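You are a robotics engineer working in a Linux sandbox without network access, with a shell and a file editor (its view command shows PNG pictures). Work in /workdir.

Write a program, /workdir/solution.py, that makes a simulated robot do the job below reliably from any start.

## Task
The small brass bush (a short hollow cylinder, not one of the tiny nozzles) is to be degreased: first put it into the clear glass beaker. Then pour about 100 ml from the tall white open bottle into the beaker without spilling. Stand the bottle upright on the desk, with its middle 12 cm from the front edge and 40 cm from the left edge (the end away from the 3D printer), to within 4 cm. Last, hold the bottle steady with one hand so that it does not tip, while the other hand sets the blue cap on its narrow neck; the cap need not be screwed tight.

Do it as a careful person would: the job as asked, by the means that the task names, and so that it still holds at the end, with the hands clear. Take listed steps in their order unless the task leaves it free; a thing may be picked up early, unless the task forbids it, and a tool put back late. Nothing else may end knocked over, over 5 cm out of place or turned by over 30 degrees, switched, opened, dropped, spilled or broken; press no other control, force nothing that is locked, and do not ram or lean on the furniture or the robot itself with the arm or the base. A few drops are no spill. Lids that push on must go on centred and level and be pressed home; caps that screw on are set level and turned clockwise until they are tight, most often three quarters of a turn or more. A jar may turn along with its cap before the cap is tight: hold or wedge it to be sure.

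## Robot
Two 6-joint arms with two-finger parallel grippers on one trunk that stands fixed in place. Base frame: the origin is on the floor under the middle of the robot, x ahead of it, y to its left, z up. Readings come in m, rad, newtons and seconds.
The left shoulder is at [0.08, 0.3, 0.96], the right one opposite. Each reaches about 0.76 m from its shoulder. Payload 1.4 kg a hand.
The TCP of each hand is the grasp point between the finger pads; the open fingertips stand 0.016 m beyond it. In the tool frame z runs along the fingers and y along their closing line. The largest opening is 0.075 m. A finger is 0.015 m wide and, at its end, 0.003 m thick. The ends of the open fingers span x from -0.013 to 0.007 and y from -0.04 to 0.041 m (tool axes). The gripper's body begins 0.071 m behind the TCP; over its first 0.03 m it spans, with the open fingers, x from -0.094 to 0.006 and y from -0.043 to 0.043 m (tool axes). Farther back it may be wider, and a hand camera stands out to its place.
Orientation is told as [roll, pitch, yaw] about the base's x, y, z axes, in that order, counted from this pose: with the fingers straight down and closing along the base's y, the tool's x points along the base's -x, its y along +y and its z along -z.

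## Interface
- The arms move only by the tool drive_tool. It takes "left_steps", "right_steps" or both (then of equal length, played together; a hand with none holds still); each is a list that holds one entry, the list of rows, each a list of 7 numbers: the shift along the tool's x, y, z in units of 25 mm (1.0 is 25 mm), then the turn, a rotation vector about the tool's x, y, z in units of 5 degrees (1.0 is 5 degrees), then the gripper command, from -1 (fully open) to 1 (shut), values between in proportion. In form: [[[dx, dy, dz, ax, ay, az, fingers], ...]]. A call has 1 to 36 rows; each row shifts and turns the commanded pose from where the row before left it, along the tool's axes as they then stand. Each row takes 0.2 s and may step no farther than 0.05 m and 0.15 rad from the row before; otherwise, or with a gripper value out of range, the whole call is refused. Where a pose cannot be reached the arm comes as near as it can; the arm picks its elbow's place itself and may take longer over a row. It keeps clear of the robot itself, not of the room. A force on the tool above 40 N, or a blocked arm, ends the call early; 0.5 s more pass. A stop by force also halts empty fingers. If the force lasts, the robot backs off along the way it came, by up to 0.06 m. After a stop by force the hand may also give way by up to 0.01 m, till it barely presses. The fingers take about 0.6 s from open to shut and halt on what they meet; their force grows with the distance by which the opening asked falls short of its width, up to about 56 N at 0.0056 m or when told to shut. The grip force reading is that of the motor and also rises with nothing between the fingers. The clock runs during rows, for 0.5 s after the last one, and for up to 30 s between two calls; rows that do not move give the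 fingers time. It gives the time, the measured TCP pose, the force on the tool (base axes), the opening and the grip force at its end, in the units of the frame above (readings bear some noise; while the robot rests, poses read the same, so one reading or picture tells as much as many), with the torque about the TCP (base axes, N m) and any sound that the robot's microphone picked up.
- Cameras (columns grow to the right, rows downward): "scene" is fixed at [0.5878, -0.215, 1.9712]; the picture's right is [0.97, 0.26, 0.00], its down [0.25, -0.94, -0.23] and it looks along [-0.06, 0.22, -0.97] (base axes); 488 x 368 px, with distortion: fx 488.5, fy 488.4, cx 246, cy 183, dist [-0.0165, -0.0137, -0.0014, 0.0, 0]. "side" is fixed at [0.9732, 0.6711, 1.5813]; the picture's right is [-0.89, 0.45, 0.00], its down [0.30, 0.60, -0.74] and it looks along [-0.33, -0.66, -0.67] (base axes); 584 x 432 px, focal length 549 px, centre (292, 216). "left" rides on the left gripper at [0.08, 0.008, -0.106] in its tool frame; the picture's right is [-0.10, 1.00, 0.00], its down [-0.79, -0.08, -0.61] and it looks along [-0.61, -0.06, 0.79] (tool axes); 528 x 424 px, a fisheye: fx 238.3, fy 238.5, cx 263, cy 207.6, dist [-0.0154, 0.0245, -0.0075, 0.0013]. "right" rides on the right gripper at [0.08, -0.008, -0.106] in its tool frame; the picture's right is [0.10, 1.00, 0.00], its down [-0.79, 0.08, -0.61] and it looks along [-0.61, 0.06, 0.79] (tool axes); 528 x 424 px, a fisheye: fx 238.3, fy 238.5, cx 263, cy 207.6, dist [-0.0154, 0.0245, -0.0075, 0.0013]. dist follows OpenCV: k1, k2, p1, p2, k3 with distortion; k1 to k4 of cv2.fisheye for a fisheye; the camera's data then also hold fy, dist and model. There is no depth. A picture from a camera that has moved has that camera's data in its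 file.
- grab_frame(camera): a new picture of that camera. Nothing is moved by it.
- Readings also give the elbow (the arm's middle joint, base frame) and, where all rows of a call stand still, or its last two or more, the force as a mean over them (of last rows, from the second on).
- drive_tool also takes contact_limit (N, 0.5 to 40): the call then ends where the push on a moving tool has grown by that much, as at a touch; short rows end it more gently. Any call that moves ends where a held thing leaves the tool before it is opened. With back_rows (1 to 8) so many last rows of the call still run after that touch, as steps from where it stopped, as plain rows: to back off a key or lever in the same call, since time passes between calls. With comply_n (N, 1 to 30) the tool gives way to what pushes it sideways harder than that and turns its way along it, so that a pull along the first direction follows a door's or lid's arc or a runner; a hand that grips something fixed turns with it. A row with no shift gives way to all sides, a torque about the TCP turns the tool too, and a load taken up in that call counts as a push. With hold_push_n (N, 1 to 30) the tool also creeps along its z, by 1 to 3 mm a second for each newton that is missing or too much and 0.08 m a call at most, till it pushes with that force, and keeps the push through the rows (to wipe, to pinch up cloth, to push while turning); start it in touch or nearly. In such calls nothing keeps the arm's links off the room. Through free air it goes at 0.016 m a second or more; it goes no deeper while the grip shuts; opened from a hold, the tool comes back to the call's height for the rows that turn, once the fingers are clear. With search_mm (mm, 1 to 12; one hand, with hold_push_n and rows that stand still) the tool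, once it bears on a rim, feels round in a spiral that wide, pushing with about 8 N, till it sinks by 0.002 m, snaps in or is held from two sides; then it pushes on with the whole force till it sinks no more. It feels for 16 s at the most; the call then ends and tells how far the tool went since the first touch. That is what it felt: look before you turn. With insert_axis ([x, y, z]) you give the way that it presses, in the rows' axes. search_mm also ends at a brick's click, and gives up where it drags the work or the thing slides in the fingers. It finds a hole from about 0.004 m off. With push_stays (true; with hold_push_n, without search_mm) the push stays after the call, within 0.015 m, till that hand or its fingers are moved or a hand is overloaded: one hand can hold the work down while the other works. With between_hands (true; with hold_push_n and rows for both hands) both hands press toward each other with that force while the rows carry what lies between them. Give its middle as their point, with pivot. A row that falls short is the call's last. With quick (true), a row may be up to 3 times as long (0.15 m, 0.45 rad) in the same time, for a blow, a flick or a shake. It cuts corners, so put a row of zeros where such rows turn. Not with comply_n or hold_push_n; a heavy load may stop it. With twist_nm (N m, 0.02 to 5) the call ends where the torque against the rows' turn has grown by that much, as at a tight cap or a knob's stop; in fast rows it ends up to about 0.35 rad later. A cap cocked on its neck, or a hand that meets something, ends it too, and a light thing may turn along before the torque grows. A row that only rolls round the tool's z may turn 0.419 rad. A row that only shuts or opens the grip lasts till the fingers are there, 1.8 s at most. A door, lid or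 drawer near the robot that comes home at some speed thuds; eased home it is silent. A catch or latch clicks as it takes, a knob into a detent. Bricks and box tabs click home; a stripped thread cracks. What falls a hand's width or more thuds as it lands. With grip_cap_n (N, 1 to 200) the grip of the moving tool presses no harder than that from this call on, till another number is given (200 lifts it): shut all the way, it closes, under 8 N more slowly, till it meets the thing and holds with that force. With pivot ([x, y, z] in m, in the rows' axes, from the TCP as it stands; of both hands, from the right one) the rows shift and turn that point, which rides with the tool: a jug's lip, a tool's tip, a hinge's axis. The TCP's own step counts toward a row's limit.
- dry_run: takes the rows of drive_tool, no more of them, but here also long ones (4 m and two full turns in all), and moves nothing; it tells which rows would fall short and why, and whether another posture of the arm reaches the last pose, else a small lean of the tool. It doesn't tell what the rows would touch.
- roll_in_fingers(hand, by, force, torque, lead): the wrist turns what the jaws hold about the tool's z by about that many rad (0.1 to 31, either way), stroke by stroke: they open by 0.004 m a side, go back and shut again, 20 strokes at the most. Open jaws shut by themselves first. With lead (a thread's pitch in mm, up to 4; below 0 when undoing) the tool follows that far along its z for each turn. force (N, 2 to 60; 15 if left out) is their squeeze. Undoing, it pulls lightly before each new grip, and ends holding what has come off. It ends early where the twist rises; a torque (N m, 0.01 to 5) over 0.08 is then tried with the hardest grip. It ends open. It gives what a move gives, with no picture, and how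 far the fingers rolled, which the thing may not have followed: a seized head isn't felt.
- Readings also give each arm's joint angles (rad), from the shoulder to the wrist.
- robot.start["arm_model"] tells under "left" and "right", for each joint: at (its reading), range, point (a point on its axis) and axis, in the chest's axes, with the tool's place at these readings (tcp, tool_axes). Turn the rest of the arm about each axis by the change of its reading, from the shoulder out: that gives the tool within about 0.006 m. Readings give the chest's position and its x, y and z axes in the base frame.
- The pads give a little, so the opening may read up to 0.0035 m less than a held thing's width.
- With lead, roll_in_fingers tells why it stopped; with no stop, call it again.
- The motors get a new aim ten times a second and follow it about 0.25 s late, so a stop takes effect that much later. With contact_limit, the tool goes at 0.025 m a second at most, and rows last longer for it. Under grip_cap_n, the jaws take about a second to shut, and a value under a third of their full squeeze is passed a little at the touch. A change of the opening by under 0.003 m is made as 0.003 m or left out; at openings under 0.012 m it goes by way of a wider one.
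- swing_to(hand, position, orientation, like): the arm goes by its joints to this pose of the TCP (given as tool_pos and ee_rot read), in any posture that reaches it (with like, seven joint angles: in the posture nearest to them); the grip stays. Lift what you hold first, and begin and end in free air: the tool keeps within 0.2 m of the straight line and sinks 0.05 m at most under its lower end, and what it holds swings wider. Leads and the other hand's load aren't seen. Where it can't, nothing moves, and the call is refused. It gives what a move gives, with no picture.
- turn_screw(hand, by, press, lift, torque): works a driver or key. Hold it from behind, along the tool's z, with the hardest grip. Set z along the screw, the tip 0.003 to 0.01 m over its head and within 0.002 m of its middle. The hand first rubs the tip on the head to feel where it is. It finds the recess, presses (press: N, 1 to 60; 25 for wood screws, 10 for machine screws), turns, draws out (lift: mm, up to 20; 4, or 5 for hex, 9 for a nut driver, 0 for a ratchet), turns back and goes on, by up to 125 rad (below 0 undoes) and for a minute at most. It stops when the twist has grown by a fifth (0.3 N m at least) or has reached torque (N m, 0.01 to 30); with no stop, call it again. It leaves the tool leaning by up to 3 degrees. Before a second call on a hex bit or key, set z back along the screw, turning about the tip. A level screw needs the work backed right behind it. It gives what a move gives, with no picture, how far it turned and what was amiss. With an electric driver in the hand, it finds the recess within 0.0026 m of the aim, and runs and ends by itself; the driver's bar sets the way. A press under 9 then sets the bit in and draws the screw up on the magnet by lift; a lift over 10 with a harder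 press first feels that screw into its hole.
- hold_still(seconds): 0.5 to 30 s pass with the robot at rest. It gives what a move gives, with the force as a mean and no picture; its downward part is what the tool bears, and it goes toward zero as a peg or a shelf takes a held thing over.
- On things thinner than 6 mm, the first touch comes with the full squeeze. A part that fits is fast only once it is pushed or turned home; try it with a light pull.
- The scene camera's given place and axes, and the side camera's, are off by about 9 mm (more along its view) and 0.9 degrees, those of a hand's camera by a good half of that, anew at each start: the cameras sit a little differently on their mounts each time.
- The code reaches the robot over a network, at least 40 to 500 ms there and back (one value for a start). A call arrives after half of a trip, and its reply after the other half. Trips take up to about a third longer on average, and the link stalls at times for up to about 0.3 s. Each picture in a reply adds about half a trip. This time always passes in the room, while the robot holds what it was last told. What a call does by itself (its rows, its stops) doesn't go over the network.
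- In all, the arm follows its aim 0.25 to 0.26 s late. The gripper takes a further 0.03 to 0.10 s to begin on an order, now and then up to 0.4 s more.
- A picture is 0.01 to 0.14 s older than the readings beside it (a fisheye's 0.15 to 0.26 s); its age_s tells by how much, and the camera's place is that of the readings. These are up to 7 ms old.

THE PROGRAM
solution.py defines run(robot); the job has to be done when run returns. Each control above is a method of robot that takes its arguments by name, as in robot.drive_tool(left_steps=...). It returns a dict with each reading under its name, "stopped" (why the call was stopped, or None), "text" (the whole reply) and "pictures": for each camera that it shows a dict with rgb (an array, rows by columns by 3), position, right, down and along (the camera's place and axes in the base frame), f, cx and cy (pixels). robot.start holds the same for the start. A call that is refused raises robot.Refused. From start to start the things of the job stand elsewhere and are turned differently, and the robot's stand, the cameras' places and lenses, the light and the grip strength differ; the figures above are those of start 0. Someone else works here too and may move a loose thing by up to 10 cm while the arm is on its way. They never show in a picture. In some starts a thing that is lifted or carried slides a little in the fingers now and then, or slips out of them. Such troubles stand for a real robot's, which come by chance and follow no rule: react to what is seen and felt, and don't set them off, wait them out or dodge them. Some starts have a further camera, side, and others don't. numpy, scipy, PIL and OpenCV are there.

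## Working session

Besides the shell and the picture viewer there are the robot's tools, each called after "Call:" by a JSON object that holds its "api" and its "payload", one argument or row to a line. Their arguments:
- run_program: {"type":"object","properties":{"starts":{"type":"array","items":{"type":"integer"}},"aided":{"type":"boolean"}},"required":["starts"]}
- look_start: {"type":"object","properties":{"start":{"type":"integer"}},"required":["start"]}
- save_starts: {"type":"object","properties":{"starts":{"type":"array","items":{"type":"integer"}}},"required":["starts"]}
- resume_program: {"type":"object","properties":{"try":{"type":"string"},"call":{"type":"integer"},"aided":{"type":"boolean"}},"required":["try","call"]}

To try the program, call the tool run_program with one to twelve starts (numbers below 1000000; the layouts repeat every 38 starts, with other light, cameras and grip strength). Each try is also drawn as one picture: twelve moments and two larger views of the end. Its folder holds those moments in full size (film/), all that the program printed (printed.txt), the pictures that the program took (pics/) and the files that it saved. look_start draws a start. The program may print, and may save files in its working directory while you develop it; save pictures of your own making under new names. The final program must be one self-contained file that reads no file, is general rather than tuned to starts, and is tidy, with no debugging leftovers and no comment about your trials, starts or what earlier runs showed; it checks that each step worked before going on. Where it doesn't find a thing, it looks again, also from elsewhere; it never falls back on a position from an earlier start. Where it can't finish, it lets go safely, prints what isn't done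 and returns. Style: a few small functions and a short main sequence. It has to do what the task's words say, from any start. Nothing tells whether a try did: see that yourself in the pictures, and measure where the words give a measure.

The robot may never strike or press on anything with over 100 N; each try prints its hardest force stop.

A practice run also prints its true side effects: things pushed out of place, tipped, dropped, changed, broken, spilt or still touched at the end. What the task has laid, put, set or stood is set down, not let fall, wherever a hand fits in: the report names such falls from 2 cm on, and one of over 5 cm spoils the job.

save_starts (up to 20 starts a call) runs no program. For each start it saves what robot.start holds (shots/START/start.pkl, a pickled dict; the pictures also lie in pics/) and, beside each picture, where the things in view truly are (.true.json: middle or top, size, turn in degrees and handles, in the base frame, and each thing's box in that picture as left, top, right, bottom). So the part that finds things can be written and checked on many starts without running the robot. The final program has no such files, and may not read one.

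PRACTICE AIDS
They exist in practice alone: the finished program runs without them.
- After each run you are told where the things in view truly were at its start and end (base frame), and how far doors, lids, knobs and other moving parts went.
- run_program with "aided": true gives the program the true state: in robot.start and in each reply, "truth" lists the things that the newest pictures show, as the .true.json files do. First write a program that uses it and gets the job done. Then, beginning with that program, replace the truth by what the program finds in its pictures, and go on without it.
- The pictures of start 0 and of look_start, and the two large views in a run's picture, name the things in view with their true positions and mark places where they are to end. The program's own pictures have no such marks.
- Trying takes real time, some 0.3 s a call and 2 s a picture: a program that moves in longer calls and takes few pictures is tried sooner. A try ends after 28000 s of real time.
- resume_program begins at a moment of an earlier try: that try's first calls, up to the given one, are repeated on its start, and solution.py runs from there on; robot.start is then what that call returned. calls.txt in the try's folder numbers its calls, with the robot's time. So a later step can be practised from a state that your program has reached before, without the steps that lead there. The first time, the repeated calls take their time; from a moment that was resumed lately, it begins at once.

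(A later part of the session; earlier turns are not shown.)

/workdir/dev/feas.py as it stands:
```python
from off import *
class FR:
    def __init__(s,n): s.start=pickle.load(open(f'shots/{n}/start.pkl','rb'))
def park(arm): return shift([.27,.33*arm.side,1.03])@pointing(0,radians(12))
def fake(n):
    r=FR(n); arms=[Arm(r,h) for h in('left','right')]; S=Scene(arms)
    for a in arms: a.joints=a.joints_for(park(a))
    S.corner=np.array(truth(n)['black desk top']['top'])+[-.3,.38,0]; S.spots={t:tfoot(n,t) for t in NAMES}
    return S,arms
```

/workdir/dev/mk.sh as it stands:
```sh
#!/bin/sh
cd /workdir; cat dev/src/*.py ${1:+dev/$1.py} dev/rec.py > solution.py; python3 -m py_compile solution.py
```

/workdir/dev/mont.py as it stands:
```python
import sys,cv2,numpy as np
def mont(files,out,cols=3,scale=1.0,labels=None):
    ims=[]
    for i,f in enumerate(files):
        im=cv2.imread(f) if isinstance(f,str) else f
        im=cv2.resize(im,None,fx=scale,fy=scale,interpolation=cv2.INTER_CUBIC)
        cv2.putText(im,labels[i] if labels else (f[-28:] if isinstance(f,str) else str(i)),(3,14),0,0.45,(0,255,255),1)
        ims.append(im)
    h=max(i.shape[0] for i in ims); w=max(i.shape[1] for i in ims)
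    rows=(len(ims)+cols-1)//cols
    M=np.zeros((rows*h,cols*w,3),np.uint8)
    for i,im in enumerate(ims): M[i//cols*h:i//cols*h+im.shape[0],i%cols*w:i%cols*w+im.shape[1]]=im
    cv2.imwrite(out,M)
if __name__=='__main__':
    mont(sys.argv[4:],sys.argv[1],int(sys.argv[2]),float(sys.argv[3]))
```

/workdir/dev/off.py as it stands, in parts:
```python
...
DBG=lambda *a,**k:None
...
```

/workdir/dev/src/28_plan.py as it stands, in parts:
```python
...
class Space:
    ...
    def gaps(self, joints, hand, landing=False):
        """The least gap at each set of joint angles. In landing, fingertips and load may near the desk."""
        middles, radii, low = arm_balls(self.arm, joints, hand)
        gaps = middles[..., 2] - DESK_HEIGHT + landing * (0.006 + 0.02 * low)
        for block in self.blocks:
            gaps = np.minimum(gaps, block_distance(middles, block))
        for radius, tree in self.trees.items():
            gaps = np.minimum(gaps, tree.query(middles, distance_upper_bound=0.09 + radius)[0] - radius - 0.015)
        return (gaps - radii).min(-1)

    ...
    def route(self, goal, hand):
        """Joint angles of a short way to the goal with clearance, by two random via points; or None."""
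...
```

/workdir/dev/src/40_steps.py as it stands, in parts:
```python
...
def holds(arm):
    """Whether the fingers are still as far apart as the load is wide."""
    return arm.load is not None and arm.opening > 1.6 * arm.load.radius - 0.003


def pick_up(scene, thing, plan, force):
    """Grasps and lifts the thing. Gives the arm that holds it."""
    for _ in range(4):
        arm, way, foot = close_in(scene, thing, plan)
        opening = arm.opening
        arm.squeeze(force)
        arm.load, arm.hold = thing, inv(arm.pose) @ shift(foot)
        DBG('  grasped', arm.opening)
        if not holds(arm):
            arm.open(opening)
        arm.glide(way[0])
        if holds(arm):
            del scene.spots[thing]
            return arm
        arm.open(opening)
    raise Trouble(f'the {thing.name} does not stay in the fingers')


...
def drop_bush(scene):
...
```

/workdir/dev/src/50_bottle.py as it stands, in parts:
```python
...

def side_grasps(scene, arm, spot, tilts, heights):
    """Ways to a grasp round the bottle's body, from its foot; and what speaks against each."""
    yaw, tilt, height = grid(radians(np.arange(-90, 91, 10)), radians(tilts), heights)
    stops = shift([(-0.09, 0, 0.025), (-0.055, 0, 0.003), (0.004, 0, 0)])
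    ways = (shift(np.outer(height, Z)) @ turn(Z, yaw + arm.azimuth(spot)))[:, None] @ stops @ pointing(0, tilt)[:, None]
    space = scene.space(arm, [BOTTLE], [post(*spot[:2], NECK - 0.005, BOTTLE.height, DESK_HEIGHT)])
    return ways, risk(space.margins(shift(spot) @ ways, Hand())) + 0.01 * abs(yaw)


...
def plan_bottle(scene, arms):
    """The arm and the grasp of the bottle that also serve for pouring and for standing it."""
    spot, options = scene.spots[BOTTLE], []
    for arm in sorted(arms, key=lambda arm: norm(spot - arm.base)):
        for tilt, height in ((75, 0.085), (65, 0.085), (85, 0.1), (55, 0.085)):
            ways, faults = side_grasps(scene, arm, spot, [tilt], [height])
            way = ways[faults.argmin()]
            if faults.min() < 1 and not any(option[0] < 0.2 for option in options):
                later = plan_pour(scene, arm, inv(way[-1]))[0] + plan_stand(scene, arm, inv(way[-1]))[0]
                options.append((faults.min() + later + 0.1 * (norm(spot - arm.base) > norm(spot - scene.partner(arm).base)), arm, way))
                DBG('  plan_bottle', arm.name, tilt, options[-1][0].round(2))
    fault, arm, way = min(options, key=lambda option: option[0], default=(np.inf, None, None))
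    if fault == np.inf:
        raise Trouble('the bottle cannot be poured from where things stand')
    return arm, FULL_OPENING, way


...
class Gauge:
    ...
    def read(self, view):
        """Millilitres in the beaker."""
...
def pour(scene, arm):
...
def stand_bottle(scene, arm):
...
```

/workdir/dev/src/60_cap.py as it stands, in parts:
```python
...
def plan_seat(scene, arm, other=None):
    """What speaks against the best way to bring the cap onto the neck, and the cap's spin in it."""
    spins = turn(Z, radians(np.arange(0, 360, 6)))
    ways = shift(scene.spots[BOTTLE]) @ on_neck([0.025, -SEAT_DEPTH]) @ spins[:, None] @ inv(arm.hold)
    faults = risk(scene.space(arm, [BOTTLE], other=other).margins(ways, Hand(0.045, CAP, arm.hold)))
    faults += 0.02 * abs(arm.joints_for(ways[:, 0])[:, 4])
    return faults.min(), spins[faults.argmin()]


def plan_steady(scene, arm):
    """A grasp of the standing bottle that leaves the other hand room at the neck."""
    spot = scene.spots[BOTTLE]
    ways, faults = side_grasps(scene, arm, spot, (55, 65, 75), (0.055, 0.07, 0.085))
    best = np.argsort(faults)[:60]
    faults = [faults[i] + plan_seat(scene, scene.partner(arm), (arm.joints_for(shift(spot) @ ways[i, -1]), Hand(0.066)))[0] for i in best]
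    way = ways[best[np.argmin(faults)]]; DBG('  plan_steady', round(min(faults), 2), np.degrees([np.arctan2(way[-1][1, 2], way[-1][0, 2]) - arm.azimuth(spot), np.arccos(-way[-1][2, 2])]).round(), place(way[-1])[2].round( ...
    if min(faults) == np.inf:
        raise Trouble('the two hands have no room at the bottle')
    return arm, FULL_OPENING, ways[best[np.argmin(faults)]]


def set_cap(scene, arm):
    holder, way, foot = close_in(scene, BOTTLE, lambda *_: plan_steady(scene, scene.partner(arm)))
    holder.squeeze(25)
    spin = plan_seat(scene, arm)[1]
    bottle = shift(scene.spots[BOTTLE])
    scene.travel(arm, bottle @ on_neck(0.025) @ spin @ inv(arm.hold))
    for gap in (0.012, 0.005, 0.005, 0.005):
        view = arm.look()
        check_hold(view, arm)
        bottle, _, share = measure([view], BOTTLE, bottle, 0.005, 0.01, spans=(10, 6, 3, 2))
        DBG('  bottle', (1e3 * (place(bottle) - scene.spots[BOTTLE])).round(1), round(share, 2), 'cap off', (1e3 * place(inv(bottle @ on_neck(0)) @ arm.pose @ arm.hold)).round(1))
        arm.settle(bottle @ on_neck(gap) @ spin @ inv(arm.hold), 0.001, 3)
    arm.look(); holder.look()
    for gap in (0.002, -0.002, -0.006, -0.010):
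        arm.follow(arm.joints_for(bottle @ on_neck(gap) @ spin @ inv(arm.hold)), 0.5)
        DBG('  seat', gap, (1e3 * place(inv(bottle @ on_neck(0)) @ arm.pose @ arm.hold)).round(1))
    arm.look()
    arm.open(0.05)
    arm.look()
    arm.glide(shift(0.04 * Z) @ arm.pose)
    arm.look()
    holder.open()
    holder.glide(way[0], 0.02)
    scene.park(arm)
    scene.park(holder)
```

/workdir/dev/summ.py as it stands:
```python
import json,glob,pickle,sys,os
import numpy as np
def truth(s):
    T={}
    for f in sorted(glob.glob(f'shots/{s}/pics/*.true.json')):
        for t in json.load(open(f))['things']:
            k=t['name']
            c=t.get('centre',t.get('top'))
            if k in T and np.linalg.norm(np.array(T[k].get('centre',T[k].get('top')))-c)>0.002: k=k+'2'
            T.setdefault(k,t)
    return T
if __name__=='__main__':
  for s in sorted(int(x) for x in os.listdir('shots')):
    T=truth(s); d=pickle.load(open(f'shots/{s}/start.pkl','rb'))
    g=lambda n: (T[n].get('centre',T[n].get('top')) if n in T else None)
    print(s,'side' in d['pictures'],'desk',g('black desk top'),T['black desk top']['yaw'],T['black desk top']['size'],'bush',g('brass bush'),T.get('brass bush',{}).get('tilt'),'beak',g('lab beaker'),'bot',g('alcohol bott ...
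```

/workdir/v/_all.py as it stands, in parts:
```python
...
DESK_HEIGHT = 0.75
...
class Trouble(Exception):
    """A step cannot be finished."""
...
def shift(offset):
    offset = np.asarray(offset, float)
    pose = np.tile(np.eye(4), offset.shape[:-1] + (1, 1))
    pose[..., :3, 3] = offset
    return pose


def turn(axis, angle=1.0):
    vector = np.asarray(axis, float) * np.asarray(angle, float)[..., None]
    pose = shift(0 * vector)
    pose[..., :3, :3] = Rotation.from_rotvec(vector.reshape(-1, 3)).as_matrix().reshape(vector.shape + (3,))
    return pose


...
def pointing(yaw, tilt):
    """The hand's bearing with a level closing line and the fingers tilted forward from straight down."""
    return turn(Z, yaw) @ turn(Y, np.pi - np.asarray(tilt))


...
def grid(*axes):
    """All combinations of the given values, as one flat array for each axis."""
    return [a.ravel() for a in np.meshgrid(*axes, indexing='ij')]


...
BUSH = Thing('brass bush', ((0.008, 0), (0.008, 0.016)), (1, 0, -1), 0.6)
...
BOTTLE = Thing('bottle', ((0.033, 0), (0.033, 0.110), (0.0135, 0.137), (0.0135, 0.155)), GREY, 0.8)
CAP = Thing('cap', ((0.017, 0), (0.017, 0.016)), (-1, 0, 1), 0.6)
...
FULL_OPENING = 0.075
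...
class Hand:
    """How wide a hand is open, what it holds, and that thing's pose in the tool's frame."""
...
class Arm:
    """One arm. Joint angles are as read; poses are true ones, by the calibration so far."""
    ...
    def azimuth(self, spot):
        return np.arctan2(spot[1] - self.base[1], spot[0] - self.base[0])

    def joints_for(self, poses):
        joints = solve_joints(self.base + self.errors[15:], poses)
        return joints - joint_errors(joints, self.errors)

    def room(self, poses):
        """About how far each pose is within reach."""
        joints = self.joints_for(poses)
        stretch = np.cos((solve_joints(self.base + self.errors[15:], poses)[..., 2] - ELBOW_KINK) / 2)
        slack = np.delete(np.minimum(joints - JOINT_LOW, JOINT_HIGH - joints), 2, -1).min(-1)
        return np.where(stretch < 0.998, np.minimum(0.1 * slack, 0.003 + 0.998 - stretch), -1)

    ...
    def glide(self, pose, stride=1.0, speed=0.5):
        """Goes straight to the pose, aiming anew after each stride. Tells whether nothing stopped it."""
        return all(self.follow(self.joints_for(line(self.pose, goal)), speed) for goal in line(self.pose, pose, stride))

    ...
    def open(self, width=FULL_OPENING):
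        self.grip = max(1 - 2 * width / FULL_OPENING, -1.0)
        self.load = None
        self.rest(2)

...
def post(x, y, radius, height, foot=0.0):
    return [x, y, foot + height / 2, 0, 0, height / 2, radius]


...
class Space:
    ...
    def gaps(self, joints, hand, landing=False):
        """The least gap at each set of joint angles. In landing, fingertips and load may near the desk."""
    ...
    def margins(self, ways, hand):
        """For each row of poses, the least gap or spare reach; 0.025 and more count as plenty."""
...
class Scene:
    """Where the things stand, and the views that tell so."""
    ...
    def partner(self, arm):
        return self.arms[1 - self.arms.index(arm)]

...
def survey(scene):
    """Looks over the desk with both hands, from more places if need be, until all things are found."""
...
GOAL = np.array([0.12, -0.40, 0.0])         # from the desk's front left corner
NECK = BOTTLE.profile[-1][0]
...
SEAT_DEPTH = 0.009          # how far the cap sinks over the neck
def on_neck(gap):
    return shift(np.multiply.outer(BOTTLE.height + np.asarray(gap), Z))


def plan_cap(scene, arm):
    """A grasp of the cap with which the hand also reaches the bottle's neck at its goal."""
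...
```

```bash
cd /workdir; cat > dev/t.py <<'E'
from feas import *
import off
def sg(scene, arm, spot, tilts, heights, roll, depth):
    yaw, tilt, height = grid(radians(np.arange(-120, 121, 10)), radians(tilts), heights)
    stops = shift([(-0.09, 0, 0.025), (depth, 0, 0)])
    ways = (shift(np.outer(height, Z)) @ turn(Z, yaw + arm.azimuth(spot)))[:, None] @ stops @ pointing(0, tilt)[:, None] @ turn(Z,roll)
    space = scene.space(arm, [BOTTLE], [post(*spot[:2], NECK - 0.005, BOTTLE.height, DESK_HEIGHT)])
    return ways, space.margins(shift(spot) @ ways, Hand()), np.c_[np.degrees(yaw),np.degrees(tilt),height*1e3]
for n in map(int,sys.argv[1:]):
    S,arms=fake(n); del S.spots[BUSH],S.spots[BOTTLE]
    L,R=arms[::-1] if n in(11,16,17,25,30,35,36) else arms
    a,o,w=plan_cap(S,L); a.opening=.033; a.load=CAP; a.hold=inv(w[-1]); del S.spots[CAP]; sp=S.spots[BOTTLE]=S.corner+GOAL
    spins = turn(Z, radians(np.arange(0, 360, 10))); W=shift(sp)@on_neck([-SEAT_DEPTH])@spins@inv(L.hold); W=W[L.room(W)>.008]
    print(n,'goal',sp[:2]*100,end=' ')
    for roll,depth in((0,-.006),(np.pi,0)):
        ways,m,par=sg(S,R,sp,(45,55,65,75),(.045,.06,.075,.09,.1),roll,depth); best=[]
        for i in np.flatnonzero(m>.004):
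            g=S.space(L,[BOTTLE],other=(R.joints_for(shift(sp)@ways[i,-1]),Hand(.066))).gaps(L.joints_for(W),Hand(.045))+.015
            best.append((min(g.max()-.01,m[i]),g.max(),m[i],i,g.argmax()))
        if best: _,g,mm,i,j=max(best); print('| roll%d gap %.0f m %.0f'%(roll>0,g*1e3,mm*1e3),par[i],'capper yaw %.0f'%np.degrees(np.arctan2(W[j][1,2],W[j][0,2])-L.azimuth(sp)),end=' ')
        else: print('| none',end=' ')
    print()
E
python3 dev/t.py 0 1 2 11 13 > v/o1.txt & python3 dev/t.py 17 20 25 31 36 > v/o2.txt; wait; cat v/o1.txt v/o2.txt
```

```text
0 goal [ 57.0 -10.0] | roll0 gap 12 m 15 [ 60.0  75.0  75.0] capper yaw -24 | roll1 gap 0 m 7 [ 60.0  45.0  60.0] capper yaw -24 
1 goal [ 47.0 -10.0] | roll0 gap 11 m 15 [ 30.0  75.0  75.0] capper yaw -41 | roll1 gap 10 m 12 [-70.0  45.0  45.0] capper yaw -21 
2 goal [ 37.0 -15.0] | roll0 gap 13 m 17 [ 50.0  75.0  90.0] capper yaw -52 | roll1 gap 53 m 6 [ 60.0  75.0  90.0] capper yaw -42 
11 goal [ 27.0 -15.0] | roll0 gap 11 m 14 [-50.0  75.0  75.0] capper yaw 64 | roll1 gap 28 m 9 [-60.0  55.0  60.0] capper yaw 34 
13 goal [ 37.0  -5.0] | roll0 gap 11 m 15 [ 40.0  75.0  75.0] capper yaw -78 | roll1 gap 9 m 6 [-90.0  45.0  45.0] capper yaw -28 
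17 goal [ 42.0   0.0] | roll0 gap 12 m 15 [-20.0  75.0  75.0] capper yaw 55 | roll1 gap 10 m 11 [ 80.0  45.0  60.0] capper yaw 25 
20 goal [ 52.0 -15.0] | roll0 gap 10 m 19 [ 60.0  75.0  90.0] capper yaw -34 | roll1 gap 23 m 11 [ 60.0  55.0  75.0] capper yaw -34 
25 goal [ 57.0  -5.0] | roll0 gap 12 m 7 [-60.0  75.0  75.0] capper yaw 23 | none 
31 goal [ 52.0 -15.0] | roll0 gap 12 m 14 [ 60.0  75.0  75.0] capper yaw -21 | roll1 gap 18 m 11 [ 60.0  55.0  75.0] capper yaw -31 
36 goal [ 32.0 -10.0] | roll0 gap 13 m 25 [-30.0  75.0  90.0] capper yaw 54 | roll1 gap 27 m 12 [-60.0  55.0  75.0] capper yaw 34 
```

```bash
cd /workdir; sed -i 's/for roll,depth in((0,-.006),(np.pi,0))/for roll,depth in((0,-.006),)/; s/(45,55,65,75),(.045,.06,.075,.09,.1)/(70,75,80,85,90),(.068,.078,.087,.096,.104)/; s/Hand(.045))+.015/Hand(.04))+.015/; s/min(g.max()-.01,m\[i\])/min(g.max()-.015,m[i])/' dev/t.py; python3 dev/t.py 0 1 2 11 13 > v/o1.txt & python3 dev/t.py 17 20 25 31 36 > v/o2.txt; wait; cat v/o1.txt v/o2.txt
```

```text
0 goal [ 57.0 -10.0] | roll0 gap 20 m 12 [ 50.0  90.0 104.0] capper yaw -24 
1 goal [ 47.0 -10.0] | roll0 gap 21 m 5 [ 50.0  85.0  87.0] capper yaw -41 
2 goal [ 37.0 -15.0] | roll0 gap 20 m 12 [ 40.0  80.0  87.0] capper yaw -62 
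11 goal [ 27.0 -15.0] | roll0 gap 25 m 9 [-50.0  90.0 104.0] capper yaw 34 
13 goal [ 37.0  -5.0] | roll0 gap 16 m 7 [ 40.0  80.0  78.0] capper yaw -48 
17 goal [ 42.0   0.0] | roll0 gap 22 m 5 [-50.0  85.0  87.0] capper yaw 55 
20 goal [ 52.0 -15.0] | roll0 gap 23 m 6 [ 50.0  85.0  87.0] capper yaw -34 
25 goal [ 57.0  -5.0] | roll0 gap 22 m 5 [-60.0  85.0  87.0] capper yaw 43 
31 goal [ 52.0 -15.0] | roll0 gap 20 m 7 [ 50.0  90.0 104.0] capper yaw -21 
36 goal [ 32.0 -10.0] | roll0 gap 22 m 15 [-40.0  85.0  96.0] capper yaw 44 
```

```bash
cd /workdir; python3 - <<'E'
p='dev/src/50_bottle.py'; s=open(p).read()
a=s.index("def side_grasps"); b=s.index("    space = scene.space(arm, [BOTTLE], [post(*spot[:2], NECK")
s=s[:a]+'''def side_grasps(scene, arm, tilt, height, depth):
    """Ways to a grasp round the bottle's body, from its foot; and what speaks against each."""
    spot, yaw = scene.spots[BOTTLE], radians(np.arange(-90, 91, 10))
    stops = shift([(-0.09, 0, 0.025), (-0.055, 0, 0.003), (depth, 0, 0)])
    ways = shift(height * Z) @ turn(Z, yaw + arm.azimuth(spot))[:, None] @ stops @ pointing(0, radians(tilt))
'''+s[b:]
s=s.replace("side_grasps(scene, arm, spot, [tilt], [height])","side_grasps(scene, arm, tilt, height, 0.004)")
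open(p,'w').write(s)
p='dev/src/60_cap.py'; s=open(p).read()
a=s.index("    spot = scene.spots[BOTTLE]\n    ways, faults = side"); b=s.index("def set_cap")
s=s[:a]+'''    options = []
    for tilt, height in ((75, 0.078), (80, 0.087), (85, 0.096), (90, 0.104)):
        for way, fault in zip(*side_grasps(scene, arm, tilt, height, -0.005)):
            if fault < 0.5:
                holding = arm.joints_for(shift(scene.spots[BOTTLE]) @ way[-1]), Hand(2 * BOTTLE.radius)
                options.append((fault + plan_seat(scene, scene.partner(arm), holding)[0], way))
    fault, way = min(options, key=lambda option: option[0], default=(np.inf, None))
    if fault == np.inf:
        raise Trouble('the two hands have no room at the bottle')
    DBG('  plan_steady', round(fault, 2), np.degrees([np.arctan2(way[-1][1, 2], way[-1][0, 2]), np.arccos(-way[-1][2, 2])]).round())
    return arm, FULL_OPENING, way


'''+s[b:]
s=s.replace("Hand(0.045, CAP, arm.hold)","Hand(0.042, CAP, arm.hold)").replace("arm.open(0.05)","arm.open(0.042)")
open(p,'w').write(s)
p='dev/src/28_plan.py'; s=open(p).read()
s=s.replace("- radius - 0.015)","- radius - 0.004)")
open(p,'w').write(s)
E
cat > dev/t.py <<'E'
from feas import *
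import off; buf=[]; off.DBG=lambda *a,**k:buf.append(' '.join(map(str,a)))
for n in range(int(sys.argv[1]),38,2):
    S,arms=fake(n); t=time.time(); print(n,end=''); del S.spots[BUSH],S.spots[BOTTLE]
    L,R=arms[::-1] if n in(11,16,17,25,30,35,36) else arms
    try:
        a,o,w=plan_cap(S,L); a.opening=.033; a.load=CAP; a.hold=inv(w[-1]); del S.spots[CAP]; S.spots[BOTTLE]=S.corner+GOAL
        _,_,w=plan_steady(S,R); print(buf[-1],end=''); r=S.space(R).route(shift(S.spots[BOTTLE])@w[0],R.hand); print('' if r is not None else 'NOROUTE R',end='')
        R.joints=R.joints_for(shift(S.spots[BOTTLE])@w[-1]); R.opening=.066
        f,spin=plan_seat(S,L); P=shift(S.spots[BOTTLE])@on_neck(.025)@spin@inv(L.hold); print(' %.0f'%np.degrees(np.arctan2(P[1,2],P[0,2])),end='')
        r=S.space(L).route(P,L.hand); print('' if r is not None else 'NOROUTE L',end='')
    except Trouble as e: print(e,end='')
    print(' %.0fs'%(time.time()-t))
E
python3 dev/t.py 0 > v/o1.txt & python3 dev/t.py 1 > v/o2.txt; wait; cat v/o1.txt v/o2.txt | sed 's/plan_steady//g; s/  */ /g; s/\.0\b//g' | sort -n | tr '\n' ';'
cat > dev/x3.py <<'E'


def run(robot):
    scene = Scene([Arm(robot, 'left'), Arm(robot, 'right')])
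    survey(scene)
    DBG(scene.corner, [len(a.tips) for a in scene.arms])
    drop_bush(scene)
    arm = pick_up(scene, BOTTLE, lambda *arm: plan_bottle(scene, arm or scene.arms), 40)
    pour(scene, arm)
    capper = pick_up(scene, CAP, lambda *_: plan_cap(scene, scene.partner(arm)), 15)
    scene.park(capper)
    stand_bottle(scene, arm)
    set_cap(scene, capper)
E
python3 - <<'E'
p='/workdir/dev/src/40_steps.py'; s=open(p).read()
s=s.replace("        arm.glide(way[0])\n        if holds(arm):","        arm.glide(shift(0.04 * Z) @ arm.pose if thing is BOTTLE and holds(arm) else way[0])\n        if holds(arm):")
open(p,'w').write(s)
E
dev/mk.sh x3
```

```text
0 0.2 [ 71 90] -50 1s;1 0.22 [ 66 85] -78 3s;2 0.16 [ 66 80] -111 3s;3 0.21 [ 73 90] -58 2s;4 0.2 [ 73 85] -69 2s;5 0.21 [ 73 90] -59 3s;6 0.19 [ 71 90] -50 1s;7 0.2 [ 66 80] -106 3s;8 0.17 [ 60 80] -88 1s;9 0.14 [ 71 90] -62 1s;10 0.21 [ 73 90] -58 3s;11 0.12 [-105 80] 76 2s;12 0.15 [ 79 90] -78 3s;13 0.18 [ 79 80] -102 3s;14 0.27 [ 80 75] -67 4s;15 0.14 [ 79 90] -79 3s;16 0.12 [-84 85] 96 2s;17 0.13 [-80 85] 99 1s;18 0.26 [ 70 75] -75 1s;19 0.24 [ 66 85] -75 3s;20 0.17 [ 58 85] -74 1s;21 0.27 [ 80 75] -67 4s;22 0.23 [ 66 85] -76 3s;23 0.2 [ 71 90] -49 1s;24 0.27 [ 80 75] -67 4s;25 0.19 [-84 90] 51 1s;26 0.11 [ 79 80] -103 3s;27 0.25 [ 66 85] -75 2s;28 0.13 [ 79 90] -78 3s;29 0.24 [ 66 85] -75 2s;30 0.11 [-87 85] 86 2s;31 0.29 [ 78 75] -67 1s;32 0.2 [ 73 85] -69 1s;33 0.15 [ 73 80] -82 1s;34 0.15 [ 66 85] -87 2s;35 0.13 [-80 85] 98 1s;36 0.1 [-97 85] 84 1s;37 0.11 [ 81 80] -101 3s;
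```

Call:
{"api": "run_program", "payload": {
  "starts": [1,13]
}}

```text
start 1: the program crashed; ended at 137 s after 83 calls; force stops 0; side effects: none; picture: runs/013_start1/film.png
truly, at the start (base frame, m): brass bush middle [0.672, 0.146, 0.758], turned -171.0 degrees; lab beaker middle [0.547, 0.036, 0.797], turned -59.0 degrees; alcohol bottle middle [0.375, -0.129, 0.827], turned 174.0 degrees; black desk top top [0.65, -0.08, 0.75], turned -90.0 degrees; alcohol bottle cap middle [0.42, 0.041, 0.758], turned -90.0 degrees; sticky note middle [0.412, -0.284, 0.754], its own corners [[0.371, -0.25, 0.753], [0.377, -0.325, 0.753], [0.452, -0.319, 0.754], [0.446, -0.244, 0.754]], 100% lying open; sticky note pad middle [0.411, -0.285, 0.751], turned -85.0 degrees; pennant key tag middle [0.508, 0.208, 0.753], turned -137.0 degrees; rubber grommet middle [0.48, 0.423, 0.753], turned 0.0 degrees; spray button middle [0.578, -0.39, 0.858], slid to -0.0 (shut 0.0, open 0.004); spray bottle middle [0.578, -0.39, 0.798], turned -142.0 degrees; pencil middle [0.577, -0.324, 0.754], turned -108.0 degrees; printed test tower middle [0.636, -0.338, 0.871], turned -82.0 degrees; spray cap middle [0.406, -0.528, 0.764], turned -90.0 degrees; pennant key tag middle [0.6, 0.187, 0.753], turned -142.0 degrees; nozzle packet middle [0.618, -0.152, 0.757], turned -140.0 degrees
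truly, at the end (base frame, m): brass bush middle [0.541, 0.036, 0.762], turned -122.0 degrees; lab beaker middle [0.547, 0.036, 0.797], turned -59.0 degrees; alcohol bottle middle [0.375, -0.129, 0.827], turned 174.0 degrees; black desk top top [0.65, -0.08, 0.75], turned -90.0 degrees; alcohol bottle cap middle [0.42, 0.041, 0.758], turned -90.0 degrees; sticky note middle [0.412, -0.284, 0.754], its own corners [[0.371, -0.25, 0.753], [0.377, -0.325, 0.753], [0.452, -0.319, 0.754], [0.446, -0.244, 0.754]], 100% lying open; next sticky note middle [0.412, -0.284, 0.753], its own corners [[0.371, -0.25, 0.753], [0.377, -0.325, 0.753], [0.452, -0.319, 0.753], [0.446, -0.244, 0.753]], 100% lying open; sticky note pad middle [0.411, -0.285, 0.751], turned -85.0 degrees; pencil middle [0.577, -0.324, 0.754], turned -108.0 degrees; spray button middle [0.578, -0.39, 0.858], slid to -0.0 (shut 0.0, open 0.004); spray bottle middle [0.578, -0.39, 0.798], turned -142.0 degrees; nozzle packet middle [0.618, -0.152, 0.757], turned -140.0 degrees; brass nozzle middle [0.625, -0.155, 0.757], turned -140.0 degrees; printed test tower middle [0.636, -0.338, 0.871], turned -82.0 degrees; brass nozzle middle [0.643, -0.15, 0.757], turned -165.0 degrees; spray cap middle [0.406, -0.528, 0.764], turned -90.0 degrees
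truly, parts that move: spray button slides from 0 (shut) to 4 (open) mm: -0 at the start, -0 to -0 on the way, -0 at the end; head end stop slides from 0 (shut) to 2 (open) mm: -0 at the start, -0 to -0 on the way, -0 at the end; gantry end stop slides from 0 (shut) to 2 (open) mm: -0 at the start, -0 to -0 on the way, -0 at the end; print head slides from 0 (shut) to 170 (open) mm: 0 at the start, 0 to 0 on the way, 0 at the end; taped box flap turns from 0 (shut) to 255 (open) degrees: 238 at the start, 238 to 238 on the way, 238 at the end; right box flap turns from 0 (shut) to 255 (open) degrees: 246 at the start, 246 to 246 on the way, 246 at the end
Traceback (most recent call last):
  File "solution.py", line 1298, in run
    try: _run(REC)
         ~~~~^^^^^
  File "solution.py", line 1265, in run
    arm = pick_up(scene, BOTTLE, lambda *arm: plan_bottle(scene, arm or scene.arms), 40)
  File "solution.py", line 919, in pick_up
    arm, way, foot = close_in(scene, thing, plan)
                     ~~~~~~~~^^^^^^^^^^^^^^^^^^^^
  File "solution.py", line 894, in close_in
    scene.seek(thing)
    ~~~~~~~~~~^^^^^^^
  File "solution.py", line 809, in seek
    raise Trouble('seek ' + thing.name)
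<run_path>.Trouble: seek bottle

start 13: the program crashed; ended at 273 s after 210 calls; force stops 1, the hardest at 40 N; side effects: ipa is still touched; ipa/cap is still touched; picture: runs/013_start13/film.png
truly, at the start (base frame, m): brass bush middle [0.739, 0.052, 0.758], turned 27.0 degrees; lab beaker middle [0.389, 0.17, 0.797], turned 52.0 degrees; alcohol bottle middle [0.293, -0.072, 0.827], turned 22.0 degrees; black desk top top [0.55, -0.03, 0.75], turned -90.0 degrees; alcohol bottle cap middle [0.429, 0.03, 0.758], turned -90.0 degrees; spray button middle [0.478, -0.34, 0.858], slid to -0.0 (shut 0.0, open 0.004); spray bottle middle [0.478, -0.34, 0.798], turned -142.0 degrees; pennant key tag middle [0.408, 0.258, 0.753], turned -137.0 degrees; printed test tower middle [0.536, -0.288, 0.871], turned -82.0 degrees; pencil middle [0.477, -0.274, 0.754], turned -108.0 degrees; sticky note middle [0.312, -0.234, 0.754], its own corners [[0.271, -0.2, 0.753], [0.277, -0.275, 0.753], [0.352, -0.269, 0.754], [0.346, -0.194, 0.754]], 100% lying open; sticky note pad middle [0.311, -0.235, 0.751], turned -85.0 degrees; pennant key tag middle [0.5, 0.237, 0.753], turned -142.0 degrees; head end stop middle [0.505, -0.481, 0.942], slid to -0.0 (shut 0.0, open 0.002); rubber grommet middle [0.38, 0.473, 0.753], turned 0.0 degrees; spray cap middle [0.306, -0.478, 0.764], turned -90.0 degrees
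truly, at the end (base frame, m): brass bush middle [0.405, 0.173, 0.762], turned 75.0 degrees; lab beaker middle [0.389, 0.169, 0.797], turned 52.0 degrees; alcohol bottle middle [0.466, 0.111, 0.87], turned 52.0 degrees; black desk top top [0.55, -0.03, 0.75], turned -90.0 degrees; alcohol bottle cap middle [0.425, 0.035, 0.805], turned -90.0 degrees; pennant key tag middle [0.5, 0.237, 0.753], turned -142.0 degrees; nozzle packet middle [0.518, -0.102, 0.757], turned -140.0 degrees; pennant key tag middle [0.408, 0.258, 0.753], turned -137.0 degrees; sticky note middle [0.312, -0.234, 0.754], its own corners [[0.271, -0.2, 0.753], [0.277, -0.275, 0.753], [0.352, -0.269, 0.754], [0.346, -0.194, 0.754]], 100% lying open; sticky note pad middle [0.311, -0.235, 0.751], turned -85.0 degrees; pencil middle [0.477, -0.274, 0.754], turned -108.0 degrees; bowl middle [0.662, -0.203, 0.783], turned -90.0 degrees; printed test tower middle [0.536, -0.288, 0.871], turned -82.0 degrees; spray bottle middle [0.478, -0.34, 0.798], turned -142.0 degrees; spray button middle [0.478, -0.34, 0.858], slid to -0.0 (shut 0.0, open 0.004); rubber grommet middle [0.38, 0.473, 0.753], turned 0.0 degrees
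truly, parts that move: spray button slides from 0 (shut) to 4 (open) mm: -0 at the start, -0 to -0 on the way, -0 at the end; head end stop slides from 0 (shut) to 2 (open) mm: -0 at the start, -0 to -0 on the way, -0 at the end; print head slides from 0 (shut) to 170 (open) mm: 0 at the start, 0 to 0 on the way, 0 at the end; gantry end stop slides from 0 (shut) to 2 (open) mm: -0 at the start, -0 to -0 on the way, -0 at the end; right box flap turns from 0 (shut) to 255 (open) degrees: 246 at the start, 246 to 246 on the way, 246 at the end; taped box flap turns from 0 (shut) to 255 (open) degrees: 238 at the start, 238 to 238 on the way, 238 at the end
  [call 57 drive_tool stopped: stopped in row 2 (left hand): the force on the tool passed its limit at 40 N (the readings are from after the stop); the commanded pose is now the measured one]
Traceback (most recent call last):
  File "solution.py", line 1298, in run
    try: _run(REC)
         ~~~~^^^^^
  File "solution.py", line 1268, in run
    scene.park(capper)
    ~~~~~~~~~~^^^^^^^^
  File "solution.py", line 782, in park
    self.travel(arm, posture(arm, *PARKED))
    ~~~~~~~~~~~^^^^^^^^^^^^^^^^^^^^^^^^^^^^
  File "solution.py", line 779, in travel
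    raise Trouble(f'the {arm.name} arm finds no clear way')
<run_path>.Trouble: the left arm finds no clear way
```

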